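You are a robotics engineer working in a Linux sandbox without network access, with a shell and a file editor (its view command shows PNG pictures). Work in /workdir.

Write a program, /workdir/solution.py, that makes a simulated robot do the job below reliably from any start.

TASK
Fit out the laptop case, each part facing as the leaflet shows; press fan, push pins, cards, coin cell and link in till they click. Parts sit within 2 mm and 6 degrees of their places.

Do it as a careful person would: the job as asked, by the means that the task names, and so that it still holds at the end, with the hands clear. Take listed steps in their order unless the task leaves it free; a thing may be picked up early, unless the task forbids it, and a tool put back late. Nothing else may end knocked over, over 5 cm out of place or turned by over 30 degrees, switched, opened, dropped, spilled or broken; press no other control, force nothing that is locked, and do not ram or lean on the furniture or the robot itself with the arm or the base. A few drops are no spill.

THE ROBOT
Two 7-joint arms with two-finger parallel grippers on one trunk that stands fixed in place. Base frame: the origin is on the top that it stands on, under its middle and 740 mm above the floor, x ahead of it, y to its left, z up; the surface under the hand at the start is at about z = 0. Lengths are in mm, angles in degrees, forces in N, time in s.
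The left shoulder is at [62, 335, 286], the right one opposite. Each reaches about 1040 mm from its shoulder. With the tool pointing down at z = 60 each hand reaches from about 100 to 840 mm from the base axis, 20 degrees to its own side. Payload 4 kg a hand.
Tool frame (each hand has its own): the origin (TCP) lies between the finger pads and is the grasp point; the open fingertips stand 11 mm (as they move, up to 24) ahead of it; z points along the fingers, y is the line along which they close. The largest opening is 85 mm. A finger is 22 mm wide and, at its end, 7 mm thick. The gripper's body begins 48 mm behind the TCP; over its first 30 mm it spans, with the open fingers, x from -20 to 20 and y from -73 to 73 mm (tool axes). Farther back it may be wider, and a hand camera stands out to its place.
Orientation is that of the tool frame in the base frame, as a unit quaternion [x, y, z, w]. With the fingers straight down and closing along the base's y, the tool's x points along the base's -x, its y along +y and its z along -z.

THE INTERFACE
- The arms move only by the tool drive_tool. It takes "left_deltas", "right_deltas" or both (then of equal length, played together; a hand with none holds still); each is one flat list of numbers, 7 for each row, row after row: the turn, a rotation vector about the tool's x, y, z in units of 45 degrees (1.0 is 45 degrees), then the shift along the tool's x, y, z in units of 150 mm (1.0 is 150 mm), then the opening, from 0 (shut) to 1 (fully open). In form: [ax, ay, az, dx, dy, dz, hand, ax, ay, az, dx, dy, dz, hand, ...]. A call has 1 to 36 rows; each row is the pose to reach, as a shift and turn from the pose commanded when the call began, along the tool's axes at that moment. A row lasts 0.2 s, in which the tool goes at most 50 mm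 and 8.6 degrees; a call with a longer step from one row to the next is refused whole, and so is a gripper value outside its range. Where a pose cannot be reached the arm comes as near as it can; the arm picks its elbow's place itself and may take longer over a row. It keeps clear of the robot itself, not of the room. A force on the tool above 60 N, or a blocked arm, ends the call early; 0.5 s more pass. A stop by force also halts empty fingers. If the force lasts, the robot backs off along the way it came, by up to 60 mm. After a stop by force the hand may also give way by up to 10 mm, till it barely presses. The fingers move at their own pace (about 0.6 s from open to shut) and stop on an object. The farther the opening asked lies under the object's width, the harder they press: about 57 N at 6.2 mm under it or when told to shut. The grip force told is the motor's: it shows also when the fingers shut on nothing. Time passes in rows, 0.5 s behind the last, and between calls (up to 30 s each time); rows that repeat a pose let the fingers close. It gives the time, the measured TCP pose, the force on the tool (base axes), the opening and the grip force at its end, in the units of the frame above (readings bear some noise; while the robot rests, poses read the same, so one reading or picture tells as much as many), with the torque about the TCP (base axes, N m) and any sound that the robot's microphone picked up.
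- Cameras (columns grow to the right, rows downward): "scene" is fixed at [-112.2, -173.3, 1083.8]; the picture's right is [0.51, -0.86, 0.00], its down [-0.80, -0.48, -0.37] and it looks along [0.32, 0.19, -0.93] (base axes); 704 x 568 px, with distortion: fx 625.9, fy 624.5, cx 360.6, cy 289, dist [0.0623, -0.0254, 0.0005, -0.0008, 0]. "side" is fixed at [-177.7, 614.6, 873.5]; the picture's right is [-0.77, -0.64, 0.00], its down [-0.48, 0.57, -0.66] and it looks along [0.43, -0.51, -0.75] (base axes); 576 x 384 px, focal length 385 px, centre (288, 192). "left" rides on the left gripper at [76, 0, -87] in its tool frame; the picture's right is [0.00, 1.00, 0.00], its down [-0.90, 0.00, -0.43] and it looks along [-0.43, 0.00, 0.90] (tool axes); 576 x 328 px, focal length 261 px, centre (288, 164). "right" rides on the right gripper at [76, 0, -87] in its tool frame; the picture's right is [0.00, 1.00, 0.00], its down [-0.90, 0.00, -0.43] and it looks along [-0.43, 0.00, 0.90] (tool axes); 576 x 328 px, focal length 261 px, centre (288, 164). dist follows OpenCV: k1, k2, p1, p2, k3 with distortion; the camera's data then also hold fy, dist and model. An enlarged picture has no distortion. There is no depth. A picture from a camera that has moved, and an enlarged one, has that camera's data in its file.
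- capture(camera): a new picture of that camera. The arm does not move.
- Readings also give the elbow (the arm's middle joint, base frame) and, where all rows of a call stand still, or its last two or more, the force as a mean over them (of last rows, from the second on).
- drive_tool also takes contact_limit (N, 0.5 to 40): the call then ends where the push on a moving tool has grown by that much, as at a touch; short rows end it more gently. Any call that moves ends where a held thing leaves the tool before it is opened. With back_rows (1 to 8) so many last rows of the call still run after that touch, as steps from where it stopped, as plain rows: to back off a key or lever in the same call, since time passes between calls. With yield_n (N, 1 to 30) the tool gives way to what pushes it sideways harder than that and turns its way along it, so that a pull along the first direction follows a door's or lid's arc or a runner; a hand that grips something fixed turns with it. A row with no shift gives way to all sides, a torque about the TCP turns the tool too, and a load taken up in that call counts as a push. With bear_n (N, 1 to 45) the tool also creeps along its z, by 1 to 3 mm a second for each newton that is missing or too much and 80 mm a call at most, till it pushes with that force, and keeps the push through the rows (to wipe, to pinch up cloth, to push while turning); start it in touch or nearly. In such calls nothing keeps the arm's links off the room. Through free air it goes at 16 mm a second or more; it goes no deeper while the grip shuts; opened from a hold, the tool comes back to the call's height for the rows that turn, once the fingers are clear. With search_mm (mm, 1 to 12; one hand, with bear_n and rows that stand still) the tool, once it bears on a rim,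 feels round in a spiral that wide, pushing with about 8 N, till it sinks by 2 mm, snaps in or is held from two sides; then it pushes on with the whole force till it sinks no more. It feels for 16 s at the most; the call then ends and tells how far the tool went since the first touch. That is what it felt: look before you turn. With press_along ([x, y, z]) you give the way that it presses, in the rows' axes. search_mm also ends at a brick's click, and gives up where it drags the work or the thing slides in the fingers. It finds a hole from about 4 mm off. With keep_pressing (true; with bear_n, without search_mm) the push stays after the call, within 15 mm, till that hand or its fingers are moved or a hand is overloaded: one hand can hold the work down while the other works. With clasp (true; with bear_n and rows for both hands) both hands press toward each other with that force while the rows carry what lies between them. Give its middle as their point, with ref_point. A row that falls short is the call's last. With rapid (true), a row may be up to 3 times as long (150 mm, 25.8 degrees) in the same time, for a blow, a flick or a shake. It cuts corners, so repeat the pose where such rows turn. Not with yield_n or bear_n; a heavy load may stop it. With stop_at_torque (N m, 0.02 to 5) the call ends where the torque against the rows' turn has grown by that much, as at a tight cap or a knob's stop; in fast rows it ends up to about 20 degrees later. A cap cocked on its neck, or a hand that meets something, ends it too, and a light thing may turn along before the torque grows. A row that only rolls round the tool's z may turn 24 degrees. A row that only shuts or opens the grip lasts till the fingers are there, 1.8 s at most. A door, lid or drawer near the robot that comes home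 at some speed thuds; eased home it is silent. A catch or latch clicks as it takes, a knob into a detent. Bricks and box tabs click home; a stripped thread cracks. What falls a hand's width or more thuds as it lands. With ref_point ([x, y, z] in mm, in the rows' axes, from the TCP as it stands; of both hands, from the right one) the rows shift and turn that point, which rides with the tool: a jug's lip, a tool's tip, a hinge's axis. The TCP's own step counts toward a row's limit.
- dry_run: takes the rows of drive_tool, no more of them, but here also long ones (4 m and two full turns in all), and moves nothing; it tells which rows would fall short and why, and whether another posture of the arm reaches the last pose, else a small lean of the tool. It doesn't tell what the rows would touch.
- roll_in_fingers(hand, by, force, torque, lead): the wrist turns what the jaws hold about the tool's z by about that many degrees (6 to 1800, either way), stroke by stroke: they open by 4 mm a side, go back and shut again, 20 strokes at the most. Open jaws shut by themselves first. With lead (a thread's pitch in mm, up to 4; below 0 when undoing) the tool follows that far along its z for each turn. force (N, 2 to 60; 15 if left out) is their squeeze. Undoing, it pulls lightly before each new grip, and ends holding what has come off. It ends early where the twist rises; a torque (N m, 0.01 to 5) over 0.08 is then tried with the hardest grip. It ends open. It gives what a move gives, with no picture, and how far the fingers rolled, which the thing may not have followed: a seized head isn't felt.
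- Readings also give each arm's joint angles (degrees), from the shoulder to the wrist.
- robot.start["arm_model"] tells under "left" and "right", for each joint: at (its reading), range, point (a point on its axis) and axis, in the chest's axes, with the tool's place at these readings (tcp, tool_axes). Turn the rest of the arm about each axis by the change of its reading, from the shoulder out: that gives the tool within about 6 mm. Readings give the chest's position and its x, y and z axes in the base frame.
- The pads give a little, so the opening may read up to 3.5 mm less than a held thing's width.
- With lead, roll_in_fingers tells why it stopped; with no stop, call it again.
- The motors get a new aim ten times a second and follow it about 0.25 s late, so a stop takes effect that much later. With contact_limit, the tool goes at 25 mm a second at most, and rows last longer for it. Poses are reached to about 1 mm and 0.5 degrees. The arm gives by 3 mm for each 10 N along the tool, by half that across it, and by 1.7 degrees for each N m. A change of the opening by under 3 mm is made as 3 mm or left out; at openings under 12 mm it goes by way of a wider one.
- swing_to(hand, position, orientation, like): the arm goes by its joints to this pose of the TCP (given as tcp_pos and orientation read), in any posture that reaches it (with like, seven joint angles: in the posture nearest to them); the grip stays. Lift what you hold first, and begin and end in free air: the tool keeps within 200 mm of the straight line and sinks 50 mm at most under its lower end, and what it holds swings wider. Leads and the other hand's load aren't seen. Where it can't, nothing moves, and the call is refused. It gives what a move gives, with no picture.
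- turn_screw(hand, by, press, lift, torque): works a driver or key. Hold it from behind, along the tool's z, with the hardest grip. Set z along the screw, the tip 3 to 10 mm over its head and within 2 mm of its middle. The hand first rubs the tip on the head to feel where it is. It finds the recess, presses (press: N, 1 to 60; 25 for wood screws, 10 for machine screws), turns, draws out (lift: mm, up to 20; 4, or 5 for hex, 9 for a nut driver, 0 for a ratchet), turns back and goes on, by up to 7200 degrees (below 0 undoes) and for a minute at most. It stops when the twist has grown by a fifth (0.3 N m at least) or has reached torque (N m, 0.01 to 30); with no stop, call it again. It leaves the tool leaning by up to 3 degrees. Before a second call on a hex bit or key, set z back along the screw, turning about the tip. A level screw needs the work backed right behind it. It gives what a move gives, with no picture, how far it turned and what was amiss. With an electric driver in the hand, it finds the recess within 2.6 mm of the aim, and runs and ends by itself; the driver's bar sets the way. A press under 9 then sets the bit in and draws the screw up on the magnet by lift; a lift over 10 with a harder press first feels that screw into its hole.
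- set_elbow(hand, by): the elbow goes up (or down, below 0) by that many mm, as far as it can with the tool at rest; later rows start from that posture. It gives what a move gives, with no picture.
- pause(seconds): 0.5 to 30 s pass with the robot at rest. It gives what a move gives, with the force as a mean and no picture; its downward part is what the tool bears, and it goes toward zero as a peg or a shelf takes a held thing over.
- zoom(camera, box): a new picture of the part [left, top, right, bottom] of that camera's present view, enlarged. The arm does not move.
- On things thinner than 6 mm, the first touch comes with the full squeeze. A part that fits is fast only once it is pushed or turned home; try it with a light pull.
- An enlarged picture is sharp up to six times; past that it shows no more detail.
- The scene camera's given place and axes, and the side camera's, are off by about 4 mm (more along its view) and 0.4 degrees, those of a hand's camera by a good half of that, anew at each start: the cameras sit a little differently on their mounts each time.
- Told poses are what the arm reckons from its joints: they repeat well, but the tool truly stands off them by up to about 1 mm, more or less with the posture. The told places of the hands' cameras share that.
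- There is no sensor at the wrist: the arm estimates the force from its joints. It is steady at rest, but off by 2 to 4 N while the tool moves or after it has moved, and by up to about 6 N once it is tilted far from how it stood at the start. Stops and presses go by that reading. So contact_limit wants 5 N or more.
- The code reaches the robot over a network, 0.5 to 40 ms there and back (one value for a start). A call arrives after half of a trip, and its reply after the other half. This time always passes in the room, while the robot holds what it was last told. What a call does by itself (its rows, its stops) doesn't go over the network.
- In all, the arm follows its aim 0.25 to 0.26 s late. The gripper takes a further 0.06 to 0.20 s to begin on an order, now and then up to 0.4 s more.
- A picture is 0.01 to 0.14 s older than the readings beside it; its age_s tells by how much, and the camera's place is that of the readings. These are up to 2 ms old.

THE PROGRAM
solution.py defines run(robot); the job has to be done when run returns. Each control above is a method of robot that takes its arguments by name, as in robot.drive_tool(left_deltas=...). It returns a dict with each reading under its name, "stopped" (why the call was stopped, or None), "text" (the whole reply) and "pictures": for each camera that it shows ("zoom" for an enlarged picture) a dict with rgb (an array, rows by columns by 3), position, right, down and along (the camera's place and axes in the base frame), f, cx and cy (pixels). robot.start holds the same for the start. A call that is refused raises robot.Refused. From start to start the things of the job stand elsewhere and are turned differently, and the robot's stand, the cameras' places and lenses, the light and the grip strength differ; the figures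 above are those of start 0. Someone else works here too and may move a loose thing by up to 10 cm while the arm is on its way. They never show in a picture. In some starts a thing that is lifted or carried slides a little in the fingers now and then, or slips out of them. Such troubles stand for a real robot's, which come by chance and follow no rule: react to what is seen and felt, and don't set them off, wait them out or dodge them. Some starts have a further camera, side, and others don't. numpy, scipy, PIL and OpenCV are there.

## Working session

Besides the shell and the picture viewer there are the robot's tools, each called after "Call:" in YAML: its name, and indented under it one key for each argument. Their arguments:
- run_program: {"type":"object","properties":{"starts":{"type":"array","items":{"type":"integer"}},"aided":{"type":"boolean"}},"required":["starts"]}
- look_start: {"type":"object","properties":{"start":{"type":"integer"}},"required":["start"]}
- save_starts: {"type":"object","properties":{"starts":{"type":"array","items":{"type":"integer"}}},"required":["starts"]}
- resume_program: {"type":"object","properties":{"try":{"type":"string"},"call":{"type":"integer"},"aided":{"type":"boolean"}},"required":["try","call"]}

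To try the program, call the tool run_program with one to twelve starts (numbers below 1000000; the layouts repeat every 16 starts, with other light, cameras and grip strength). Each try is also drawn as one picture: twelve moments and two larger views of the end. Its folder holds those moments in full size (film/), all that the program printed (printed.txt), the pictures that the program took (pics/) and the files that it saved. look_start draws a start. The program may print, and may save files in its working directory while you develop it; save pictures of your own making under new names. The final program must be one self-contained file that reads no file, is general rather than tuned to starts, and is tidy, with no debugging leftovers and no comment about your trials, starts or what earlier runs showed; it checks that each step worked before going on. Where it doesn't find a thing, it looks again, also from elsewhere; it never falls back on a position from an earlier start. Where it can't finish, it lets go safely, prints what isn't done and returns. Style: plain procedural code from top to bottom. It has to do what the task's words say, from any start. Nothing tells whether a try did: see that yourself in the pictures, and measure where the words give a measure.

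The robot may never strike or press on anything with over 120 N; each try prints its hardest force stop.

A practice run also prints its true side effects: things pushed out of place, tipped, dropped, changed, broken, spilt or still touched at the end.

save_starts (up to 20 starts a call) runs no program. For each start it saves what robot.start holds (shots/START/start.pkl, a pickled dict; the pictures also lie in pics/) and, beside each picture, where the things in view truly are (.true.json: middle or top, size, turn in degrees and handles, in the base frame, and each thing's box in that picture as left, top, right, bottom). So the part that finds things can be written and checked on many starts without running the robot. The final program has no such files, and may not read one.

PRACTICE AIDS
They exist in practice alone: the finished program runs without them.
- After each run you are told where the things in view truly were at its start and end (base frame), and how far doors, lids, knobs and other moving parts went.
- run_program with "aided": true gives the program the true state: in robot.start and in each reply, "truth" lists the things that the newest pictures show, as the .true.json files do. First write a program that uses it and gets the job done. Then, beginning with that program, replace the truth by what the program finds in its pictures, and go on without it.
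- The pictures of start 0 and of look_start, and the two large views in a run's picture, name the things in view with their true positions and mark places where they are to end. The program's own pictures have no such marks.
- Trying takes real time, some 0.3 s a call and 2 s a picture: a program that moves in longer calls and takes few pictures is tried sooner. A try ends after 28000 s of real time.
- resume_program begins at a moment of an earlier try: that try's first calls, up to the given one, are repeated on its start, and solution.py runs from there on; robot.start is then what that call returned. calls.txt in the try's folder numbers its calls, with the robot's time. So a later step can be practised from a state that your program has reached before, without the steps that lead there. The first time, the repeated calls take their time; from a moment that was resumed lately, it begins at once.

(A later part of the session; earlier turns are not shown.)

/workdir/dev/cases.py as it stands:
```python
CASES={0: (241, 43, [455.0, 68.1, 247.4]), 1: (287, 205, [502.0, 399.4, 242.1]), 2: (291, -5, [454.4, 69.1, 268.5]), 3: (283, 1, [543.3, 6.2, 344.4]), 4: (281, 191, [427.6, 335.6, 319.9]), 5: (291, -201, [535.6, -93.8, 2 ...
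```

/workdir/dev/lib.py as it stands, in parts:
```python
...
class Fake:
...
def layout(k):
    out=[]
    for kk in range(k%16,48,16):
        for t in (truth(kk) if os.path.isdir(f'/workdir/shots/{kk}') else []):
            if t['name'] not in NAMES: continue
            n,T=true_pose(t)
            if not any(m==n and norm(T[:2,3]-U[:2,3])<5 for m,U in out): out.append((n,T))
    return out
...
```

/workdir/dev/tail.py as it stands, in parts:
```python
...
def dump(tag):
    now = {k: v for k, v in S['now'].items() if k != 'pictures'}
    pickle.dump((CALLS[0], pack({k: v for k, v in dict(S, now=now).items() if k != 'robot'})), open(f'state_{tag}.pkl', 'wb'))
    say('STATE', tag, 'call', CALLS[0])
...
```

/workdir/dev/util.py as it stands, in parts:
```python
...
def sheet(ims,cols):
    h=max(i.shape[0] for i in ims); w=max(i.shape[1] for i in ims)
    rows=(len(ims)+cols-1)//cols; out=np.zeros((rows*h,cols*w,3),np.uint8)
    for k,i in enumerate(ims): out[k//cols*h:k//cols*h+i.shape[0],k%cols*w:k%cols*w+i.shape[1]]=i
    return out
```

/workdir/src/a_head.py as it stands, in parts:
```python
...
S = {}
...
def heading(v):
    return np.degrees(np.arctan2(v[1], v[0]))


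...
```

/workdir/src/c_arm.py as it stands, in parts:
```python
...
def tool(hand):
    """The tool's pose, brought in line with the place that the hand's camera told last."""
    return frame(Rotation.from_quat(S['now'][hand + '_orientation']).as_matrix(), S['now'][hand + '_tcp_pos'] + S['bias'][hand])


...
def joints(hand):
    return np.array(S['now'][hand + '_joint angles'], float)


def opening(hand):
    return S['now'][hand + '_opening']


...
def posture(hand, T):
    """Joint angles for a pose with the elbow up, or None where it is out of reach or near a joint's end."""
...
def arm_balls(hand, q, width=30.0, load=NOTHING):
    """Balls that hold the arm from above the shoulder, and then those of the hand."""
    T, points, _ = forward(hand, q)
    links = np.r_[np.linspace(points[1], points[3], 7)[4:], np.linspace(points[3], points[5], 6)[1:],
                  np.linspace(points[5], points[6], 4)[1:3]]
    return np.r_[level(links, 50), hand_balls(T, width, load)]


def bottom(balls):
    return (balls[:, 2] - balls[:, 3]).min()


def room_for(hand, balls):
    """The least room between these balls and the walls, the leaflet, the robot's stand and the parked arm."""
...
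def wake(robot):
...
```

```bash
cd /workdir; cat src/g_look.py
```

```text
# ---------------------------------------------------------------- looking about

def vantage(point, height, jitter=0.0, thrift=0.0):
    """A hand and a pose from which its camera sees a point from above, clear of the fingers.
    The nearer hand is taken; a parked one counts as farther by thrift."""
    hands = sorted(SIDE, key=lambda hand: norm(point[:2] - shoulder(hand)[:2]) + thrift * S['idle'][hand])
    offsets = np.vstack([(0, 0)] + [circle(0, 0, height * r, 8) for r in (0.14, 0.28, 0.44)]) + S['random'].normal(0, jitter, 2)
    for offset in offsets:
        eye = np.array([*(point[:2] + offset), height])
        z = unit(point - eye)
        for hand in hands:
            for yaw in (0, 180, 90, -90):
                x = unit(np.cross(z, apply(rz(yaw), (1, 0, 0))))
                T = frame(np.c_[x, np.cross(z, x), z], eye) @ rx(-13) @ inv(CAMERA)
                if reachable(hand, [T], 85, room=15):
                    return hand, T
    raise Failed('there is nowhere to look from')


def overview(hand, T):
    travel(hand, T)
    if opening(hand) < 80:
        set_fingers(hand, 85)
    return dict(zoom(hand, (288, 100), 165), pose=T)


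def calibrate(hand):
    """Finds how the camera truly sits on the hand, from how it sees its own fingers."""
    S['fix'][hand], errors, tips = np.eye(4), [], shift(0, 0, 12)
    for width in (30, 50, 40, 20, 45, 35):
        set_fingers(hand, width)
        pads = model(finger_solids(opening(hand))[:4])
        pads['edges'] = pads['edges'][pads['edges'][:, [2, 5]].max(1) > tip_z(opening(hand)) - 30]
        view = dict(look(hand, apply(tool(hand), pads['points']), 4), blockers=[])
        fits = [fit(pads, view['tool'] @ shift(*start), [view], (3, 3, 4, 0.3, 0.3, 0.4), 2.5, view['tool'])
                for start in ((0, 0, 0), (2, 0, -3), (-2, 0, 3))]
        T, shares = max(fits, key=lambda result: result[1][0])
        errors += [gap(view['tool'] @ tips, T @ tips)] * int(shares[0] > 0.75)
        if len(errors) == 3:
            break
    if not errors:
        raise Failed(f'the {hand} camera does not show its fingers')
    S['fix'][hand] = inv(CAMERA) @ tips @ inv(nudge(np.median(errors, axis=0))) @ inv(tips) @ CAMERA
    set_fingers(hand, 85)


def survey(jitter=0.0):
    """Takes pictures of the whole bench from above."""
    low, high = S['bench']
    places = [vantage(np.array([*(low + (high - low) * (u, v)), 0]), 500, jitter) for v in (0.81, 0.5, 0.19) for u in (0.2, 0.5, 0.8)]
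    return [overview(hand, T) for hand, T in sorted(places, key=lambda place: place[0])]


def set_up():
    """Parks both arms, checks the cameras and finds the case, the bench around it and the leaflet."""
    for hand in SIDE:
        move(hand, raised(aim(hand), max(400 - tool(hand)[2, 3], 0)))
    for hand in sorted(SIDE, key=lambda hand: -SIDE[hand] * tool(hand)[1, 3]):
        swing(hand, parking(hand), posture(hand, parking(hand)))
    set_bench(S['bench'])
    for y in (150, -150):
        hand, T = vantage(np.array([290.0, y, 0]), 600)
        travel(hand, T)
        calibrate(hand)
        S['views'].append(zoom(hand, (288, 164), 288))
        pixels = S['views'][-1]['rgb'][:200].reshape(-1, 3)
        S['white'][hand] = np.median(pixels[pixels.min(1) > np.percentile(pixels.min(1), 88)], axis=0)
    share, S['case'] = find_case(S['views'])
    if share < 0.6:
        S['views'] = survey()
        share, S['case'] = find_case(S['views'])
    if share < 0.6:
        raise Failed('the case was not found')
    set_bench(S['case'][:2, 3] + np.array([(-390, -650), (410, 650)]))
    S['leaflet'] = find_leaflet(S['views'])[1]
    S['views'] = survey()
    S['leaflet'] = find_leaflet(S['views'])[1]
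    for name in sorted({step[0] for step in STEPS}, key=lambda name: -size_of(name)):
        seek(name, S['views'], S['bench'], False)


def missing(name):
    return sum(step[0] == name and k not in S['placed'] for k, step in enumerate(STEPS))


def over_case(points):
    return (np.abs(apply(inv(S['case']), points)[..., :2]) < (174, 120)).all(-1)


def within_case(T):
    return over_case(T[:3, 3])


def unclaimed(name, T, case_too):
    """Whether a pose is clear of the parts that are known already, and of the case unless that is searched too."""
    if not case_too and within_case(T):
        return False
    if any(STEPS[k][0] == name and norm((S['case'] @ U)[:2, 3] - T[:2, 3]) < 8 for k, U in S['placed'].items()):
        return False
    return all(distances(SHAPES[thing['name']], thing['T'], np.array([[*T[:2, 3], thing['T'][2, 3] + 1]]))[0] > 3
               for thing in S['things'] if thing['name'] == name or not case_too)


def seek(name, views, area, lost):
    """Notes the likeliest places of the parts of this name that are still unknown. A lost one may lie aslant, or in the case."""
    wanted = missing(name) - sum(thing['name'] == name and thing['score'] > 0.6 for thing in S['things']) + 3 * (name == 'pin' or lost)
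    found = sightings(name, views, area, lambda T: unclaimed(name, T, lost), 10 if lost or name == 'sink' else 1.5)
    for score, T, view in found[:max(wanted, 0)]:
        score *= 0.7 ** sum(other == name and norm(T[:2, 3] - place) < 10 for other, place in S['doubted'])
        if score > (0.25 if lost else 0.4):
            note(name, T, score, [view])


def note(name, T, score, views=()):
    """Notes where a part lies, and the pictures that show it there."""
    eye = views[-1]['T'] if views else raised(T, 200)
    S['things'].append(dict(name=name, T=tidied(name, T), score=score, views=views, eye=eye, seen_from=None))


def forget(thing):
    S['things'] = [other for other in S['things'] if other is not thing]


def search(name, point):
    """Looks for a lost part wherever something has changed since the earlier pictures, beginning near a point.
    Only the newest picture of the case tells what has changed in it."""
    def remoteness(old):
        return norm(ground(old, (288, 164), 0)[:2] - point[:2]) - 1000 * (old is S['before'] and over_case(point))

    def likely():
        return sum(thing['name'] == name and thing['score'] > 0.5 for thing in S['things'])

    S['things'] = [thing for thing in S['things'] if thing['name'] != name or thing['score'] > 0.6]
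    known = likely()
    for old in sorted(S['views'] + [S['before']], key=remoteness):
        view = overview(old['hand'], old['pose'])
        view['changed'] = changes(old, view) * np.float32((old is S['before']) | ~over_case(ground(view, PIXELS, 12)))
        seek(name, [view], S['bench'], True)
        if likely() > known:
            return


def two_views(hand, pose, points, width):
    """Two close pictures of these points from well apart, with the tool turned as in this pose."""
    def serves(T):
        camera = dict(T=T @ CAMERA, f=261.4, c=np.array([288, 164]))
        apart = unit(camera['T'][:3, 3] - middle) @ unit((last @ CAMERA)[:3, 3] - middle) < np.cos(np.radians(13))
        return (apart and (np.abs(project(camera, middle) - (288, 130)) < (200, 105)).all()
                and not hidden(model(finger_solids(wide)), T, middle[None], camera['T'][:3, 3])[0] and reachable(hand, (T, last), wide))

    last, middle, wide = raised(pose, 45), points.mean(0), min(width + 36, 85)
    offsets = [(-65, 0, 75), (-30, 55, 75), (-30, -55, 75), (-45, 0, 95), (0, 55, 60), (0, -55, 60), (45, 0, 60), (-35, 0, 45),
               (0, 40, 45), (0, -40, 45), (70, 0, 100), (0, 0, 130)]
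    firsts = (shift(*apply(rz(heading(pose[:, 1]) + 90), offset)) @ pose for offset in offsets)
    first = next(filter(serves, firsts), None)
    if first is None:
        S['barred'].append((hand, pose))
        raise Failed('there is no second view')
    travel(hand, first)
    set_fingers(hand, wide)
    views = [look(hand, points, 22)]
    if move(hand, last):
        raise Failed('stopped while looking')
    return views + [look(hand, points, 22)]


def locate(name, T, seen_in, views):
    """Fits a part that lies about at T to two close pictures, trying it level first: (likeness, pose)."""
    shape = SHAPES[name]
    outline = apply(T, shape['points'])[:, :2]
    area = outline.min(0) - 20, outline.max(0) + 20
    found = matches(name, views[1], area, 12, np.clip(size_of(name) / 45, 0.45, 2.5), 2)
    guesses = [(T, seen_in)] + [(U, views[1]) for _, U in found[:3 if name == 'pin' else 1]]
    best = (0.0, T)
    for slant in (0, 7, 15, 24, 35):
        for (guess, view), way in product(guesses, range(0, 360 if slant else 1, 45 if slant > 10 else 90)):
            aslant = shift(*guess[:3, 3]) @ rz(heading(guess[:, 0]) + way) @ rx(slant) @ rz(-heading(guess[:, 0]) - way) @ frame(guess[:3, :3])
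            for z in (None, 0, TRAY, PAD, 19):
                start = aslant if z is None else slid(aslant, view, z - lowest(name, aslant))
                U, shares = fit(shape, start, views, looseness(name, (4, 4, 4), 6), 1.8)
                best = max(best, (likeness(name, U, views, shares), U), key=lambda result: result[0])
                if best[0] > 0.8 and name != 'pin':
                    return best
        if best[0] > 0.68 or best[0] < 0.15:
            break
    return best


def examine(thing, hand, pose, width):
    """Looks closely at a part, from above the pose at which it is to be taken. If it is not there, looks around."""
    name = thing['name']
    views = two_views(hand, pose, apply(thing['T'], SHAPES[name]['points']), width)
    score, T = locate(name, thing['T'], dict(T=thing['eye']), views)
    if score < (0.4 if name == 'pin' else 0.5):
        forget(thing)
        S['doubted'].append((name, thing['T'][:2, 3]))
        return search(name, thing['T'][:3, 3])
    T = tidied(name, fit(SHAPES[name], T, views, looseness(name, (3, 3, 3), 6), 0.6)[0])
    if name == 'pin' and T[2, 0] < -0.94:
        T = fit(SHAPES[name], shift(*T[:3, 3]) @ ry(90), views, (3, 3, 3, 0.01, 0.01, 0.01), 1.2)[0]
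    elif np.sin(np.radians(lean(T))) * size_of(name) < 2 and T[2, 2] > 0:
        T = shift(*T[:3, 3]) @ rz(heading(T[:, 0]))
    thing.update(T=T, score=1 + score, views=views, eye=views[1]['T'], seen_from=(hand, pose))
```

```bash
cd /workdir; cat src/h_job.py src/i_run.py
```

```text
# ---------------------------------------------------------------- handling the parts

HOVER = 12.0
PROUD = 1.3
SQUEEZE = dict(port=4.2, pin=6.0)


def offsets(k, T):
    """How far a part at this pose in the case's frame is from its seat: sideways, upward and in its lean."""
    name, points = STEPS[k][0], SHAPES[STEPS[k][0]]['points']
    moves = apply(T, points) - apply(home(k), points)
    sideways = norm(moves.mean(0)[:2]) if name in ('pin', 'coin') else norm(moves[:, :2], axis=1).max()
    return sideways, moves[:, 2].mean(), lean(T @ inv(home(k)))


def in_seat(k, T):
    """Whether a part at this pose in the case's frame needs no more than a push."""
    sideways, high, slant = offsets(k, T)
    return high < 4 and (sideways < 2.5 and slant < 18 if STEPS[k][0] == 'pin' else sideways < 1.8 and slant < 10)


def above(point):
    """A hand and a pose from which two close pictures of a point can be taken."""
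    for tilt, yaw, hand in product(TILTS, range(0, 360, 45), SIDE):
        pose = shift(*point) @ pointing(yaw, tilt) @ shift(0, 0, -24)
        if workable(hand, pose, 50):
            return hand, pose
    return None


def choose(k):
    """Finds a part for this step and looks at it until there is a plan that has been seen from close by.
    What lies in the case is taken first. There is no plan for a part that lies in its seat already."""
    name = STEPS[k][0]
    for _ in range(12):
        things = [thing for thing in S['things'] if thing['name'] == name]
        things.sort(key=lambda thing: -thing['score'] - (thing['score'] > 0.4) * within_case(thing['T']))
        if not things:
            seek(name, survey(40), S['bench'], True)
            continue
        thing = things[0]
        if thing['seen_from'] and in_seat(k, inv(S['case']) @ thing['T']):
            return thing, None
        plan = plan_for(k, thing)
        if plan:
            pose = thing['T'] @ plan['grip']
            if thing['seen_from'] and thing['seen_from'][0] == plan['hand']:
                d = gap(thing['seen_from'][1], pose)
                if norm(d[:3]) < 32 and norm(d[3:]) < 25 and reachable(plan['hand'], (aim(plan['hand']), pose), plan['width']):
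                    return thing, plan
            examine(thing, plan['hand'], pose, plan['width'])
        elif not thing['seen_from'] and above(thing['T'][:3, 3]):
            examine(thing, *above(thing['T'][:3, 3]), 40)
        else:
            forget(thing)
            S['doubted'].append((name, thing['T'][:2, 3]))
    raise Failed(f'no {name} was found within reach')


def lower(hand, T):
    """Goes down to a pose unless something is touched first. Tells by how much it fell short."""
    before = force(hand)[2]
    for _ in range(3):
        if not move(hand, T, step=2.5, contact_limit=7) or force(hand)[2] - before > 3 or tool(hand)[2, 3] < T[2, 3] + 0.5:
            break
    return tool(hand)[2, 3] - T[2, 3]


def pick(thing, plan):
    """Takes a part up and notes how it is held. Where the fingers have little room, they go down till they touch."""
    name, hand, width, pose = thing['name'], plan['hand'], plan['width'], thing['T'] @ plan['grip']
    thing['seen_from'] = None
    S['missed'].append(plan['kind'])
    if move(hand, raised(pose, 13), width + plan['spread'], step=15):
        raise Failed('stopped above the part')
    deeper = min(plan['rise'], 0.9)
    if lower(hand, raised(pose, -deeper)) - deeper > max(plan['spare'] - plan['rise'], 1.2):
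        raise Failed('the fingers met something')
    set_fingers(hand, width - SQUEEZE.get(name, 2.5 if plan['true'] else 4.5))
    if not holding(hand) or abs(opening(hand) - width) > (2 if plan['true'] else 4):
        set_fingers(hand, width + plan['spread'])
        raise Failed('the grip did not take')
    G = plan['grip'].copy()
    G[:3, 3] += G[:3, :3] @ (gap(pose, tool(hand))[:3] * (1, 0, 1))
    forget(thing)
    S['load'] = dict(plan, name=name, grip=G, width=opening(hand), cost=0, source=thing['T'])
    if move(hand, raised(aim(hand), 16), step=6) or not holding(hand):
        raise Failed('the part was not lifted')
    S['missed'].pop()


def in_hand(name, G, view):
    """The tool's pose in the held part's frame, as the picture shows it."""
    across = np.abs(G[:3, 1]) > 0.7
    spread = (*np.where(across, 0.3, (1.0, 1.0, 0.5)), *np.where(across, 2.5, (0.7, 0.7, 8 if name == 'coin' else 0.7)))
    view, best = dict(view, blockers=view['blockers'][:1]), (0.0, None)
    for n, (a, x) in enumerate(product((0, 9, -9), (0, 3, -3, 6, -6, 10, -10))):
        start = view['tool'] @ shift(x, 0, 20) @ ry(a) @ shift(0, 0, -20) @ inv(G)
        T, shares = fit(SHAPES[name], start, [view], spread, 1.5)
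        best = max(best, (shares[0] - 0.1 * (n > 0), T), key=lambda result: result[0])
        if best[0] > 0.72:
            break
    if best[0] < 0.35:
        raise Failed('the part does not show in the hand')
    return inv(best[1]) @ view['tool']


def case_in(views):
    """Where the case stands as these pictures have it."""
    fits = [fit(SHAPES['case'], S['case'] @ shift(*start), views, (2, 2, 0.8, 0.1, 0.1, 0.3), 1.8, S['case'])
            for start in ((0, 0, 0), (1.5, 0, 0), (-1.5, 0, 0), (0, 1.5, 0), (0, -1.5, 0))]
    return max(fits, key=lambda result: result[1].sum())[0]


def let_go(spread):
    hand, width = S['load']['hand'], S['load']['width']
    S['load'] = None
    set_fingers(hand, width + spread)
    move(hand, raised(aim(hand), 14), step=5)


def line_up(seat):
    """Brings the held part over its seat by the picture. Gives the tool's pose at the seat."""
    name, hand = S['load']['name'], S['load']['hand']
    shape = SHAPES[name]
    for _ in range(4):
        if not holding(hand):
            raise Failed('the part slipped out')
        view = look(hand, np.r_[apply(tool(hand) @ inv(S['load']['grip']), shape['points']), apply(S['case'] @ seat, shape['points'])], 28)
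        G = S['load']['grip'] = in_hand(name, S['load']['grip'], view)
        view['blockers'].append((shape, view['tool'] @ inv(G)))
        goal = case_in([view]) @ seat @ G
        d = gap(tool(hand), raised(goal, HOVER))
        if not reachable(hand, (aim(hand), goal), S['load']['width']):
            raise Failed('the part cannot be lined up')
        if move(hand, raised(goal, HOVER - 2), step=8):
            raise Failed('stopped above the seat')
        if norm(d[:3]) < 3 and norm(d[3:]) < 1.5:
            break
    return goal


def feel_in(hand, T):
    """Feels for the hole with the tip of what is held, which bears on its rim. Tells how far above a pose it ends."""
    drive(hand, [aim(hand)] * 3, bear_n=8, search_mm=3, press_along=(-aim(hand)[2, :3]).tolist())
    S['aim'][hand] = tool(hand)
    return tool(hand)[2, 3] - T[2, 3]


def set_in(k, seat):
    """Carries the held part to its seat, lines it up and lets it in."""
    load, pressed = S['load'], STEPS[k][2]
    hand = load['hand']
    travel(hand, raised(S['case'] @ seat @ load['grip'], HOVER), load_of(load['name'], load['grip']))
    for attempt in range(3):
        goal = line_up(seat)
        rise = max(headroom(seat @ load['grip'], load['width'] - 1, 0, in_case()), PROUD * pressed)
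        if rise > 6:
            raise Failed('the part has slid too far in the fingers')
        short = lower(hand, raised(goal, rise + 0.2))
        if short > 1.8 and load['name'] == 'pin' and holding(hand):
            short = feel_in(hand, raised(goal, rise + 0.2))
        if short < 1.8 + 0.5 * attempt:
            return let_go(LET_GO)
        move(hand, raised(goal, HOVER), step=8)
    raise Failed('the part did not go into its seat')


def lay_down(rest):
    """Lays the held part on the mat."""
    name, hand, G, width = (S['load'][key] for key in ('name', 'hand', 'grip', 'width'))
    T = put_pose(name, rest, G, width)
    travel(hand, raised(T, 22), load_of(name, G))
    if not holding(hand):
        raise Failed('the part slipped out')
    lower(hand, T)
    let_go(OPEN_BY + 2)
    note(name, rest, 1)


def press_pose(k, T):
    """A hand, and its pose in the case's frame, to press a part that lies at T in that frame: with the shut
    fingertips on its top, or for a pin with its head between them, so that they close the way it leans."""
    name, place, _ = STEPS[k]
    top, found = apply(home(k), SHAPES[name]['points'])[:, 2].max(), []
    width, depth, first = (11, 3.8, heading(T[:, 0]) + 90) if name == 'pin' else (0, 0, 0)
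    for hand, turned, tilt in product(SIDE, range(0, 360, 30 if name == 'pin' else 90), (0,) if name == 'pin' else (0, 12, -12)):
        local = corner_at((place[0] - 11 * (tilt == 0), place[1], top - depth), 0, tilt, width)
        local = shift(*place) @ rz(first + turned) @ shift(*-np.array(place)) @ local
        pose = S['case'] @ local
        if workable(hand, pose, width) and headroom(local, width, OPEN_BY * (name == 'pin'), in_case()) < 0.5:
            askew = 4 * np.sin(np.radians(turned)) ** 2 * (name == 'pin')
            found.append((stretch(hand, pose) + S['idle'][hand] + norm(gap(tool(hand), pose)[3:]) / 300 + askew + abs(tilt), hand, local))
    if not found:
        raise Failed('no hand reaches the part to press it')
    return min(found, key=lambda way: way[0])[1:]


def check(k, hand, pose):
    """Looks at a seat. Gives the case's pose, and the part's pose in its frame or None if the part is not there."""
    name, seat = STEPS[k][0], S['case'] @ home(k)
    shape = SHAPES[name]
    views = two_views(hand, pose, apply(seat, shape['points']), 30)
    for view in views:
        view['blockers'].append((shape, seat))
    case = case_in(views)
    fits = [fit(shape, raised(case @ home(k), z), views, looseness(name, (2, 2, 2), 5), 1.5) for z in (0.6, 3)]
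    T, shares = max(fits, key=lambda result: result[1].sum())
    return case, inv(case) @ T if likeness(name, T, views, shares) > 0.45 else None


def push(hand, most):
    """Pushes down, harder step by step and easing off what pushes sideways, until there is a click."""
    start, eased = tool(hand)[:3, 3], aim(hand)
    for _ in range(14):
        load, slide = force(hand) - S['unloaded'], tool(hand)[:3, 3] - start
        if S['clicked'] or norm(load) > most - 2 or norm(slide[:2]) > 2.5 or slide[2] < -5:
            break
        step = np.r_[0.1 * load[:2] - 0.5 * slide[:2], -0.3 * np.clip(most - norm(load), 4, 8)]
        if drive(hand, [shift(*step * part) @ aim(hand) for part in (0.5, 1, 1, 1)]):
            return
    move(hand, eased, step=4)


def press(name, hand, T, most):
    """Presses a part home. A pin is held by its head meanwhile, which sets it upright."""
    width = (11 + OPEN_BY) * (name == 'pin')
    move(hand, raised(T, 12), width)
    set_fingers(hand, width)
    S['unloaded'] = force(hand)
    lower(hand, raised(T, PROUD * (name == 'pin')))
    if name == 'pin':
        set_fingers(hand, 5)
    if name != 'pin' or holding(hand):
        push(hand, most)
    if name == 'pin':
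        set_fingers(hand, width)
    move(hand, raised(T, 14), step=5)


def settle(k, T):
    """Makes sure that a part let in about at T is home, pressing it if it is to click. If it is not, it counts as loose again."""
    name, _, pressed = STEPS[k]
    hand, local = press_pose(k, T)
    for attempt in range(4):
        case, T = check(k, hand, S['case'] @ local)
        if T is None or not in_seat(k, T):
            break
        sideways, high, slant = offsets(k, T)
        if sideways < 1.5 and high < 1.5 and slant < 4 and (not pressed or attempt == 3):
            return
        if attempt < 3 and not (pressed and S['clicked']):
            press(name, hand, case @ local, 54 if pressed else 8)
        if pressed and S['clicked']:
            return
    if not (pressed and S['clicked']):
        note(name, S['case'] @ (home(k) if T is None else T), 1)
        raise Failed('the part is not home')


def put_away(k):
    """Lifts the hands, and lays on the mat what is still held."""
    for hand in SIDE:
        if tool(hand)[2, 3] < 52:
            move(hand, raised(aim(hand), 16), step=8)
    if S['load'] and holding(S['load']['hand']):
        plan = staging_plan(k, [S['load']], tool(S['load']['hand'])[:3, 3])
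        if plan is None:
            raise Failed('there is nowhere to lay the part down')
        lay_down(plan['rest'])


def recover(k):
    """Clears up after a try that went wrong: frees the hands and looks for a part that was lost."""
    put_away(k)
    load, S['load'] = S['load'], None
    if load:
        point = (tool(load['hand']) @ inv(load['grip']))[:3, 3]
        if norm(point[:2] - load['source'][:2, 3]) < 15:
            note(load['name'], load['source'], 2)
        else:
            search(load['name'], point)


def fit_part(k):
    """Does one of the leaflet's steps, by way of the mat if no one grip serves from where the part lies."""
    for _ in range(4):
        thing, plan = choose(k)
        if plan is None:
            forget(thing)
            return settle(k, inv(S['case']) @ thing['T'])
        pick(thing, plan)
        if 'seat' in plan:
            set_in(k, plan['seat'])
            return settle(k, plan['seat'])
        lay_down(plan['rest'])
    raise Failed('no grip serves')


# ---------------------------------------------------------------- the job

def tried(action, times):
    """Does something, over again if it fails. Tells whether it worked."""
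    for _ in range(times):
        try:
            action()
            return True
        except Failed as failure:
            print('trying again:', failure)
    return False


def do_step(k, seated=False):
    """Fits one part, mending what goes wrong on the way; a part that is in already is first looked at."""
    def attempt():
        nonlocal seated
        if seated:
            seated = False
            return settle(k, home(k))
        recover(k)
        fit_part(k)

    def picture_case():
        S['before'] = overview(*vantage(S['case'][:3, 3], 370, thrift=1000))

    S['placed'].pop(k, None)
    S.update(clicked=k in S['latched'], barred=[], missed=[], doubted=[])
    if not (tried(picture_case, 3) and tried(attempt, 10)):
        return False
    S['placed'][k] = home(k)
    if S['clicked']:
        S['latched'].add(k)
    return True


def astray():
    """The steps whose parts do not show in their seats in pictures of the whole case. The battery hides the touchpad."""
    doubtful = [k for k, step in enumerate(STEPS) if step[0] != 'touchpad']
    for x in (-80, 80):
        view = overview(*vantage(apply(S['case'], (x, 0, 15)), 290))
        case = case_in([view])
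        for k in list(doubtful):
            name = STEPS[k][0]
            T, shares = fit(SHAPES[name], case @ home(k), [view], looseness(name, (2, 2, 0.3), 0.5), 1.5)
            if shares[0] > 0.5 and offsets(k, inv(case) @ T)[0] < 1.8:
                doubtful.remove(k)
    return doubtful


def fit_out():
    """Goes through the leaflet and then looks the whole work over. Gives the steps that are not done."""
    if not tried(set_up, 3):
        return list(range(len(STEPS)))
    for k in range(len(STEPS)):
        if not do_step(k):
            tried(lambda: put_away(k), 3)
            return list(range(k, len(STEPS)))
    doubtful = []
    tried(lambda: doubtful.extend(astray()), 3)
    return [k for k in doubtful if not do_step(k, seated=True)]


def run(robot):
    wake(robot)
    undone = fit_out()
    for hand in SIDE:
        tried(lambda: S['idle'][hand] or park(hand), 2)
    for k, (name, _, pressed) in enumerate(STEPS):
        if k in undone:
            print(f'not done: part {k + 1}, the {name}')
        elif pressed and k not in S['latched']:
            print(f'not sure: part {k + 1}, the {name}, sits in its place, but no click was heard')
    if not undone:
        print('all parts are in')
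```

```bash
cd /workdir; cat dev/tail.py dev/r1.py dev/mk.sh dev/pl.sh dev/sh.py dev/ed.py dev/lib.py dev/v9.py
```

```text
import pickle, traceback, time
np.set_printoptions(precision=2, suppress=True, linewidth=200)
LOG = []
def say(*a):
    print(f"[{S['now'].get('clock',0):.0f}]", *[np.round(x, 2) if isinstance(x, (float, np.floating, np.ndarray)) else x for x in a], file=open('log.txt', 'a'))
def pose6(T): return np.r_[T[:3, 3], rotvec(T[:3, :3])]
def wrap(name, after):
    f = globals()[name]
    def g(*a, **k):
        try: r = f(*a, **k)
        except Failed as e:
            name in ('pick','choose') or say(name, 'FAILED', e); raise
        after(r, *a, **k); return r
    globals()[name] = g
NP = [0]
def overlay(tag, view, items):
    im = np.clip(view['rgb'], 0, 255).astype(np.uint8).copy()
    for shape, T in items:
        p, a = seen_points(shape, T, view, 2500)
        if len(p) == 0: continue
        P = apply(T, p); n, off, w = find_edges(view, P, a @ T[:3, :3].T, 1.5)
        for (u, v), f, ww in zip(project(view, P), off, w):
            im[int(round(v)), int(round(u))] = (0, 255, 0) if abs(f) < 1.2 and ww > .25 else (255, 0, 255)
    NP[0] += 1; cv2.putText(im, f'{NP[0]} {tag}', (4, 16), 0, .5, (255, 255, 0), 1)
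    cv2.imwrite(f'o{NP[0]:03d}_{tag}.png', im[..., ::-1])
def slim(v): return dict({k: x for k, x in v.items() if k not in ('rgb', 'blockers')}, rgb=np.float16(v['rgb']),
                         blockers=[(next((n for n in SHAPES if SHAPES[n] is s), 'fingers'), T) for s, T in v['blockers']], opening=opening(v['hand']))
def keep(tag, views, **k): LOG.append(dict(tag=tag, views=[slim(v) for v in views], n=NP[0], white=dict(S['white']), **k))
def _locate(r, name, T, seen, views):
    for v in views: overlay('loc_' + name, v, [(SHAPES[name], r[1])])
    say('locate', NP[0], name, r[0], r[1][:3,3].round(1), 'yaw', round(heading(r[1][:,0])), 'lean', round(lean(r[1]),1), 'moved', round(norm((T-r[1])[:2,3])), true_of(name, r[1][:3,3]))
    keep('locate', views, name=name, T=T, r=r, seen=seen['T'])
wrap('locate', _locate)
def _inhand(r, name, G, view):
    T = view['tool'] @ inv(r); view=dict(view,blockers=view['blockers'][:1])
    overlay('hand_' + name, view, [(SHAPES[name], T)]); say('inhand', NP[0], name, gap(view['tool'] @ inv(G), T), fit(SHAPES[name], T, [view], [1e-3] * 6, .3)[1])
    keep('inhand', [view], name=name, G=G, r=r)
wrap('in_hand', _inhand)
def _case(r, views):
    say('case', gap(S['case'], r), fit(SHAPES['case'], r, views, [1e-3] * 6, .3)[1]); overlay('case', views[-1], [(SHAPES['case'], r), views[-1]['blockers'][-1]])
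    keep('case', views, r=r, case=S['case'])
wrap('case_in', _case)
wrap('lower', lambda r, hand, T: say('lower short', r, 'lat', (tool(hand) - T)[:2, 3], 'F', S['now'][hand + '_contact_force'], bool(S['now']['stopped'])))
wrap('choose', lambda r, k: say('PLAN', r[1]['hand'], 'tilt', round(180 - lean(r[0]['T'] @ r[1]['grip'])), 'cost', r[1]['cost'], r[1]['kind'], 'rise', r[1]['rise'], ('stage', r[1]['rest'][:2,3].round()) if 'rest' in r[1] else '') if r[1] else say('PLAN seated'))
wrap('pick', lambda r, thing, plan: say('picked', opening(plan['hand']), S['now'][plan['hand'] + '_gripper_force']))
LAST=[None]
wrap('two_views', lambda r,*a: LAST.__setitem__(0,r))
def _check(r,k,*a):
    T=r[0]@(home(k) if r[1] is None else r[1])
    for v in LAST[0]: overlay('chk', v, [(SHAPES[STEPS[k][0]], T)])
    say('CHECK', NP[0], None if r[1] is None else np.array(offsets(k,r[1])), fit(SHAPES[STEPS[k][0]], T, LAST[0], [1e-3] * 6, .3)[1], true_of(STEPS[k][0], T[:3,3])); keep('check',LAST[0],k=k,r=r)
wrap('check',_check)
wrap('survey', lambda r,*a: keep('survey',S['views'],case=S['case'],leaflet=S['leaflet'],bench=S['bench']))
wrap('overview', lambda r,*a: S['things'] and (overlay('over',r,[]),keep('over',[r],case=S['case'],leaflet=S['leaflet'],bench=S['bench'],placed=dict(S['placed']))))
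PR=[None]
def _drive(r,hand,poses,grip=None,**o):
    if PR[0] is not None and force(hand)[2]>5: PR[0].append(f"{force(hand).round().astype(int)}@{(tool(hand)[:3,3]-PR[1][:3,3]).round(1)}"+('SNAP' if 'snap' in r['text'] else ''))
wrap('drive',_drive)
_press=press
def press(name,hand,T,most):
    PR[:]=[[],T]; _press(name,hand,T,most); say('press',hand,S['clicked'],*(PR[0] if len(PR[0])<5 else PR[0][:1]+PR[0][-3:])); PR[0]=None
_swing=swing
def swing(hand,T,q):
    try: _swing(hand,T,q)
    except Refusal: say('refused',hand,joints(hand),'->',q.round(),tool(hand)[:3,3].round(),T[:3,3].round(),'other',joints(OTHER[hand])); raise

wrap('calibrate', lambda r, hand: say('fix', hand, pose6(S['fix'][hand])))
wrap('seek', lambda r, name, *a: say('seek', name, *[f"{t['score']:.2f}({t['T'][0,3]:.0f},{t['T'][1,3]:.0f},{t['T'][2,3]:.0f})" for t in S['things'] if t['name'] == name]))
def _act(r, name, **a):
    extra = [l for l in r['text'].split('\n') if not l.startswith(('clock', 'left', 'right', 'chest', 'stops so', 'head pan')) and l.strip()]
    extra = [l for l in extra if not l.startswith('truth')]
    if name != 'zoom' and (extra and not a.get('contact_limit') or 'heard' in r['text']):
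        h = 'left' if 'left_deltas' in a else 'right'
        say(name, a.get('bear_n', ''), tool(h)[:3, 3], r[h + '_contact_force'], ' | '.join(extra)[:300])
wrap('act', _act)
def finish():
    pickle.dump(LOG, open('log.pkl', 'wb'))

TNAMES={'blue touchpad board':'touchpad','long battery pack':'battery','laptop speaker':'speaker','lid hinge':'hinge','copper heat sink':'sink','green port board':'port','cooling fan':'fan','push pin':'pin','green memory module':'memory','red storage card':'storage','coin cell':'coin','radio card':'radio','orange link connector':'link'}
def true_of(name, p):
    tr = S['now'].get('truth') or []
    tr = tr.get('things', []) if isinstance(tr, dict) else tr
    c = [t for t in tr if TNAMES.get(t['name']) == name and 'centre' in t]
    if not c: return ''
    t = min(c, key=lambda t: norm(np.array(t['centre']) - p))
    return 'TRUE(%d,%d,%d yaw %d tilt %d z%s)' % (*t['centre'], t['yaw'], t['tilt'], [int(v) for v in t['foot_top_z']])
CALLS = [0]
wrap('act', lambda r, name, **a: CALLS.__setitem__(0, CALLS[0] + 1))
def pack(x):
    if isinstance(x, dict):
        for n in SHAPES:
            if x is SHAPES[n]: return '@' + n
        return {k: (np.uint8(np.clip(v + .5, 0, 255)) if k == 'rgb' else pack(v)) for k, v in x.items()}
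    if isinstance(x, (list, tuple)): return type(x)(pack(v) for v in x)
    return x
def unpack(x):
    if isinstance(x, str) and x.startswith('@'): return SHAPES[x[1:]]
    if isinstance(x, dict): return {k: (np.float32(v) if k == 'rgb' else unpack(v)) for k, v in x.items()}
    if isinstance(x, (list, tuple)): return type(x)(unpack(v) for v in x)
    return x
def dump(tag):
    now = {k: v for k, v in S['now'].items() if k != 'pictures'}
    pickle.dump((CALLS[0], pack({k: v for k, v in dict(S, now=now).items() if k != 'robot'})), open(f'state_{tag}.pkl', 'wb'))
    say('STATE', tag, 'call', CALLS[0])
def restore(robot, path):
    CALLS[0], state = pickle.load(open(path, 'rb'))
    S.clear(); S.update(unpack(state), robot=robot); S['now'] = {**S['now'], **robot.start}
_do_step, _set_in, _run, _set_up = do_step, set_in, run, set_up
DROPPED = set()
def set_in(k, seat):
    if k in DROPS and k not in DROPPED:
        DROPPED.add(k); load = S['load']; hand = load['hand']; rng = np.random.default_rng(k + SEED)
        B = S['case'] @ seat @ load['grip']
        for _ in range(30):
            f = rng.uniform(0.0, 0.9); T = B.copy(); T[:2, 3] += f * (tool(hand) - B)[:2, 3]; T[2, 3] = max(65, B[2, 3] + 25)
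            if workable(hand, T, load['width'], load_of(load['name'], load['grip'])): break
        travel(hand, T, load_of(load['name'], load['grip'])); set_fingers(hand, load['width'] + 10)
        say('DROP at', (inv(S['case']) @ T @ inv(load['grip']))[:3, 3].round()); raise Failed('practice drop')
    return _set_in(k, seat)
def do_step(k, seated=False):
    if k not in ONLY: return True
    if RESUME and k in S['placed'] and not seated: return True
    say('======', k, STEPS[k][0]); dump(k); r = _do_step(k, seated)
    if not r: say('GAVE UP', k); tried(lambda: put_away(k), 2)
    return True
def tried(action, times):
    for _ in range(min(times, TRIES)):
        try: action(); return True
        except Failed as e: say('failed:', e)
    return False
def set_up():
    if not RESUME: _set_up(); say('case', pose6(S['case']), 'leaflet', gap(S['case'], S['leaflet']))
_wake = wake
def wake(robot):
    restore(robot, '/workdir/runs/' + RESUME + '.pkl') if RESUME else _wake(robot)
wrap('astray', lambda r: say('astray', r))
def run(robot):
    try: _run(robot)
    except Exception: say(traceback.format_exc()); print(traceback.format_exc()[-500:])
    finish()
# usage: mk.sh "python settings" [runner]
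cd /workdir; (cat src/*.py dev/tail.py dev/${2:-r1}.py; echo "ONLY=range(17); TRIES=6; DROPS=[]; SEED=0; RESUME=None"; echo "$1") > solution.py; python3 -c "import solution"
#!/bin/bash
d=$(ls -d /workdir/runs/$1* | head -1); f=$d/log.txt; [ -f $f ] || f=$d/printed.txt
sed 's/stops so far: [0-9]*, the hardest at [0-9]* N//; s/head pan, tilt: \[[^]]*\]//; s/  */ /g; s/\[ /[/g' $f | grep -v "^\[[0-9]*\] \(swing_to\|drive_tool\) \[[^a-z]*\] *$" | grep -v "^\.\?$" | grep -v "^\[[0-9]*\] case \[[^a-z]*$" | grep -v STATE | cut -c1-${2:-190}
import sys,glob,cv2; sys.path.insert(0,'/workdir/dev')
from util import sheet
ims=[cv2.imread(glob.glob(f'/workdir/runs/{sys.argv[1]}*/o{int(n):03d}_*.png')[0]) for n in sys.argv[2].split(',')]
cv2.imwrite('/tmp/a.png',sheet(ims,int(sys.argv[3]) if len(sys.argv)>3 else 2))
def sub(path, old, new):
    path='/workdir/'+path; s=open(path).read(); assert s.count(old)==1, (path, s.count(old), old); open(path,'w').write(s.replace(old,new))
def between(path, a, b, new):
    path='/workdir/'+path; s=open(path).read(); i=s.index(a); j=s.index(b,i+1) if b else len(s); open(path,'w').write(s[:i]+new+s[j:])
import glob, json, pickle, time, sys
sys.path.insert(0,'/workdir/dev')
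exec(''.join(open(f).read() for f in sorted(glob.glob('/workdir/src/*.py'))))
from util import show, sheet
np.set_printoptions(precision=2,suppress=True,linewidth=170)
class Fake:
    class Refused(Exception): pass
    def __init__(s,k): s.start=pickle.load(open(f'/workdir/shots/{k}/start.pkl','rb')) if isinstance(k,int) else k
def truth(k):
    out={}
    for f in glob.glob(f'/workdir/shots/{k}/pics/*.true.json'):
        for t in json.load(open(f))['things']: out[(t['name'],tuple(t['centre']))]=t
    return list(out.values())
def draw(view,items,scale=1,gain=1.0):
    im=cv2.resize(np.clip(view['rgb']*gain,0,255).astype(np.uint8),None,fx=scale,fy=scale,interpolation=cv2.INTER_CUBIC)
    for shape,T in items:
        p,a=seen_points(shape,T,view,2500)
        if len(p)==0: continue
        P=apply(T,p); n,off,w=find_edges(view,P,a@T[:3,:3].T,1.5)
        for (u,v),f,ww in zip((project(view,P)+.5)*scale-.5,off,w):
            im[int(round(v)),int(round(u))]=(0,255,0) if abs(f)<1 and ww>.25 else (255,0,255)
    return im
exec(open('/workdir/dev/cases.py').read())
def fake_act(name,**a):
    now=dict(S['now'],stopped=None,text='')
    def put(h,T,q):
        now[h+'_tcp_pos']=T[:3,3].tolist(); now[h+'_orientation']=Rotation.from_matrix(T[:3,:3]).as_quat().tolist(); now[h+'_joint angles']=list(q)
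    if name=='swing_to':
        put(a['hand'],frame(Rotation.from_quat(a['orientation']).as_matrix(),a['position']),a['like']); now['clock']+=1
    if name=='drive_tool':
        h='left' if 'left_deltas' in a else 'right'; r=np.array(a[h+'_deltas'][-7:]); T=tool(h)@nudge(np.r_[r[3:6]*150,r[:3]*45]); q=posture(h,T)
        put(h,T,joints(h) if q is None else q); now[h+'_opening']=r[6]*85
    if name=='zoom': now['pictures']={'zoom':dict(rgb=np.zeros((328,576,3)),right=[1,0,0],down=[0,1,0],along=[0,0,1],position=[0,0,0],f=1,cx=0,cy=0)}
    S['now']=now; return now
def logged(run):
    log,start=pickle.load(open(f'/workdir/runs/{run}/log.pkl','rb')); wake(Fake(start)); return log
def view_of(l):
    S['now']=l['now']; return make_view(l['hand'],l['pic'])
NAMES={'blue touchpad board':'touchpad','long battery pack':'battery','laptop speaker':'speaker','lid hinge':'hinge','copper heat sink':'sink','green port board':'port','cooling fan':'fan','push pin':'pin','green memory module':'memory','red storage card':'storage','coin cell':'coin','radio card':'radio','orange link connector':'link'}
def true_pose(t):
    n=NAMES[t['name']]; P=SHAPES[n]['points']; mid=(P.min(0)+P.max(0))/2
    R=rz(t['yaw'])
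    if n=='pin': R=R@ry(t['tilt']-90)
    T=shift(*t['centre'])@R@shift(*-mid)
    if n not in('pin','sink'): T[2,3]=13
    return n,T
def layout(k):
    out=[]
    for kk in range(k%16,48,16):
        for t in (truth(kk) if os.path.isdir(f'/workdir/shots/{kk}') else []):
            if t['name'] not in NAMES: continue
            n,T=true_pose(t)
            if not any(m==n and norm(T[:2,3]-U[:2,3])<5 for m,U in out): out.append((n,T))
    return out
import os
def records(run,tag=None):
    out=[]
    for r in pickle.load(open(f'/workdir/runs/{run}/log.pkl','rb')):
        if tag and r['tag'] not in tag: continue
        for v in r['views']:
            v['rgb']=np.float32(v['rgb'])
            v['blockers']=[(SHAPES[n] if n!='fingers' else model(finger_solids(v.get('width',v['opening']))),T) for n,T in v['blockers']]
        out.append(r)
    return out
exec(open('/workdir/dev/lib.py').read())
def free_spots(radius,source):
    x,y=np.meshgrid(np.arange(*S['bench'][:,0],24),np.arange(*S['bench'][:,1],24)); P=np.stack([x,y,0*x],-1).reshape(-1,3); c=S['case'][:3,3]; d=np.abs(P-c)
    ok=~((d[:,0]<120+radius)&(d[:,1]<174+radius))&~((d[:,0]<190+radius)&(d[:,1]<520+radius)&(d[:,1]>220-radius))&~((P[:,0]>c[0]+175-radius)&(d[:,1]<240+radius))
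    ok&=(P[:,:2]>S['bench'][0]+radius).all(1)&(P[:,:2]<S['bench'][1]-radius).all(1)
    for b in ((0,0),(55,330),(55,-330)): ok&=norm(P[:,:2]-b,axis=1)>60+radius
    P=P[ok]; return P[np.argsort(norm(P-c,axis=1)+0.6*norm(P-source,axis=1))]
TR=dict(load=None,high=0,n=0,sweep=0)
def act(name,**a):
    if name=='swing_to':
        TR['n']+=1; TR['sweep']+=sweep(joints(a['hand']),np.array(a['like']))
        if TR['load'] is not None:
            for q in np.linspace(joints(a['hand']),a['like'],10): TR['high']=max(TR['high'],bottom(arm_balls(a['hand'],q,30,TR['load'])[-len(TR['load']):]))
    return fake_act(name,**a)
def look(*a): return None
def zoom(*a): return {}
def carry(hand,T,load):
    TR.update(load=load,high=0); n=TR['n']; travel(hand,T,load); TR['load']=None; return f"^{TR['high']:.0f}/{TR['n']-n}"
LEAF={0:175,10:192}
for k in map(int,sys.argv[1].split(',')):
    wake(Fake(k)); cx,cy=CASES[k][:2]; cx={0:236,2:283,10:233,13:285}.get(k,cx); cy={0:51,13:-201,4:199}.get(k,cy)
    S['case']=shift(cx,cy,0)@rz(-90); set_bench([(cx-390,cy-650),(cx+410,cy+650)]); S['leaflet']=S['case']@shift(0,LEAF.get(k,185),0)
    for h in SIDE: swing(h,parking(h),posture(h,parking(h)))
    set_bench(S['bench']); TR.update(n=0,sweep=0)
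    for n,T in layout(k): note(n,T,1)
    out=[]; t0=time.time(); survey()
    for i,(n,place,_) in enumerate(STEPS):
      try:
        overview(*vantage(S['case'][:3,3],370,thrift=1000))
        for _ in range(3):
            c=[t for t in S['things'] if t['name']==n]
            if not c: break
            O=[(plan_for(i,t),t) for t in c]; O.sort(key=lambda o:o[0]['cost'] if o[0] else 99); o,t=O[0]; forget(t)
            if not o: out.append(f"{n.upper()}({t['T'][0,3]:.0f},{t['T'][1,3]:.0f})"); break
            h=o['hand']; pose=t['T']@o['grip']; two_views(h,pose,apply(t['T'],SHAPES[n]['points']),o['width']); move(h,raised(pose,16),o['width'])
            load=load_of(n,o['grip']); s=f"{n[:3]}:{h[0]}{180-lean(pose):.0f}"
            if 'seat' in o:
                s+=carry(h,raised(S['case']@o['seat']@o['grip'],HOVER),load); 
                if TR['high']>55 or n=='pin' or len(sys.argv)>2: out.append(s)
                h,local=press_pose(i,o['seat']); two_views(h,S['case']@local,apply(S['case']@home(i),SHAPES[n]['points']),30); break
            s+=carry(h,raised(put_pose(n,o['rest'],o['grip'],o['width']),22),load); out.append(s+f">({o['rest'][0,3]:.0f},{o['rest'][1,3]:.0f})"); note(n,o['rest'],1)
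      except Failed as e: out.append(f'!!{n}:{e}'); TR['load']=None
      S['placed'][i]=home(i)
    print(k,*out,f"| swings {TR['n']} sweep {TR['sweep']:.0f} cpu {time.time()-t0:.0f}s",flush=True)
```

```bash
cd /workdir; (timeout 560 python3 dev/v9.py 5,8 > /tmp/o1.txt 2>&1 &) ; timeout 560 python3 dev/v9.py 10,11; sleep 20; cat /tmp/o1.txt; python3 - <<'E'
exec(open('/workdir/dev/lib.py').read())
for k in (5,8,10,11):
    print(k, CASES[k], [(n,*T[:3,3].round().astype(int).tolist(),round(heading(T[:,0]))) for n,T in layout(k) if n in('pin','sink','touchpad','hinge')])
wake(Fake(0)); print(S['arm']['left']['range'], S['arm']['right']['range'])
E
```

```text
10 hin:l30^35/3>(35,175) !!sink:there is no clear way pin:l35^50/4>(57,151) pin:r8^50/4 pin:l8^50/5>(-63,151) pin:r8^50/4 | swings 207 sweep 7505 cpu 55s
11 hin:l30^35/4>(-45,167) !!touchpad:there is no clear way pin:r8^53/3 pin:r36^50/4>(-115,-145) !!pin:there is no clear way !!memory:there is no clear way !!memory:there is no clear way !!coin:there is no clear way !!storage:there is no clear way !!link:there is no clear way !!radio:there is no clear way !!battery:there is no clear way | swings 113 sweep 3989 cpu 58s
5 !!pin:there is no second view PIN(490,-387) | swings 128 sweep 4478 cpu 19s
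8 !!pin:there is no clear way pin:r8^55/6 | swings 141 sweep 4963 cpu 27s
5 (291, -201, [535.6, -93.8, 241.6]) [('touchpad', 346, -514, 13, -91), ('hinge', 168, 93, 13, -92), ('hinge', 114, 95, 13, -92), ('sink', 255, 155, 16, -92), ('pin', 532, -434, 6, 109), ('pin', 490, -387, 6, 110)]
8 (289, -205, [372.1, -54.2, 250.1]) [('touchpad', 411, -555, 13, -111), ('hinge', 251, 128, 13, -98), ('hinge', 197, 136, 13, -98), ('sink', 358, 209, 16, -89), ('pin', 577, -639, 6, -122), ('pin', 174, -649, 12, 98)]
10 (239, 201, [449.9, 305.2, 263.5]) [('touchpad', 432, -144, 13, -104), ('hinge', 173, 531, 13, -99), ('hinge', 119, 540, 13, -99), ('sink', 513, 571, 6, 81), ('pin', 129, -221, 8, 133), ('pin', 48, -146, 6, -137)]
11 (225, 49, [419.4, 189.0, 283.8]) [('touchpad', 464, -242, 13, -90), ('hinge', 236, 357, 13, -81), ('hinge', 183, 348, 13, -81), ('sink', 309, 434, 16, -81), ('pin', 42, -211, 6, -59), ('pin', 295, -302, 12, 6)]
[[-175.  175.]
 [-126.  126.]
 [-175.  175.]
 [   2.  145.]
 [-175.  175.]
 [-117.  117.]
 [-175.  175.]] [[-175.  175.]
 [-126.  126.]
 [-175.  175.]
 [   2.  145.]
 [-175.  175.]
 [-117.  117.]
 [-175.  175.]]
```

```bash
cd /workdir; cat > dev/v10.py <<'E'
import sys
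src=open('/workdir/dev/v9.py').read()
head,tail=src.split("LEAF={")
exec(head)
_route=route
def route(hand,end,load,refused):
    t=time.time(); r=_route(hand,end,load,refused)
    if r is None:
        q0,q1=joints(hand),posture(hand,end)
        print('  NOWAY',hand,'from',tool(hand)[:3,3].round(),q0.round(),'room',round(room_for(hand,arm_balls(hand,q0,opening(hand),load))),'bot',round(bottom(arm_balls(hand,q0,opening(hand),load))),'to',end[:3,3].round(),None if q1 is None else (q1.round(),round(room_for(hand,arm_balls(hand,q1,opening(hand),load))),round(bottom(arm_balls(hand,q1,opening(hand),load)))),'open',round(opening(hand)),len(load),f'{time.time()-t:.1f}s')
        pickle.dump((hand,end,load,{k:v for k,v in S.items() if k!='robot'}),open(f'/tmp/noway_{k}_{len(FAILS)}.pkl','wb')); FAILS.append(1)
    return r
FAILS=[]
exec("LEAF={"+tail)
E
(timeout 560 python3 dev/v10.py 8,10 > /tmp/o1.txt 2>&1 &) ; timeout 560 python3 dev/v10.py 11 | head -5; sleep 30; cat /tmp/o1.txt
```

```text
  NOWAY right from [170.  49. 269.] [ 84.  13.   0. 101.  14.  66. -89.] room 73 bot 256 to [ 519. -212.  110.] (array([  14.,   35.,    0.,   97.,   -0.,   48., -104.]), 2, 98) open 85 0 2.7s
  NOWAY right from [-128. -145.   61.] [141.  26.   0. 133.  11.  27.  28.] room 40 bot 35 to [268.  89.  56.] (array([ 24.,  68.,   0., 126.,  77., -78.,  15.]), 72, 35) open 11 88 11.0s
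  NOWAY right from [-128. -145.   61.] [141.  26.   0. 133.  11.  27.  28.] room 40 bot 36 to [170.  49. 269.] (array([ 84.,  13.,   0., 101.,  14.,  66., -89.]), 73, 243) open 11 0 4.7s
  NOWAY right from [-128. -145.   61.] [141.  26.   0. 133.  11.  27.  28.] room 40 bot 36 to [280.  49. 269.] (array([ 53.,  25.,   0.,  83., -10.,  80., 130.]), 146, 243) open 11 0 3.9s
  NOWAY right from [-128. -145.   61.] [141.  26.   0. 133.  11.  27.  28.] room 40 bot 36 to [225.  -6. 269.] (array([ 57.,   3.,   0., 113.,  -8.,  54.,  37.]), 143, 243) open 11 0 4.3s
  NOWAY right from [ 570. -650.   61.] [-36.  54.   0.  69.  -9.  59. -81.] room 66 bot 35 to [ 373. -128.   56.] (array([  58.,   76.,    0.,   69.,   32.,  106., -161.]), 53, 34) open 11 88 6.6s
8 !!pin:there is no clear way pin:r8^55/6 | swings 141 sweep 4963 cpu 28s
  NOWAY left from [509. 545.  68.] [-29.  44.   0.  89.  -8.  52. -46.] room 59 bot 35 to [294. 285.  68.] (array([ 21.,  22.,   0., 141.,  21.,  21.,  49.]), 105, 35) open 10 34 3.9s
10 hin:l30^35/3>(35,175) !!sink:there is no clear way pin:l35^50/4>(57,151) pin:r8^50/4 pin:l8^50/5>(-63,151) pin:r8^50/4 | swings 207 sweep 7505 cpu 47s
```

```bash
cd /workdir; python3 - <<'E'
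import cv2,sys
sys.path.insert(0,'dev')
from util import sheet
ims=[cv2.imread(f'shots/{k}/pics/000_scene.png') for k in (11,10,8,5)]
cv2.imwrite('/tmp/a.png',sheet(ims,2))
E
```

```text
(no output)
```

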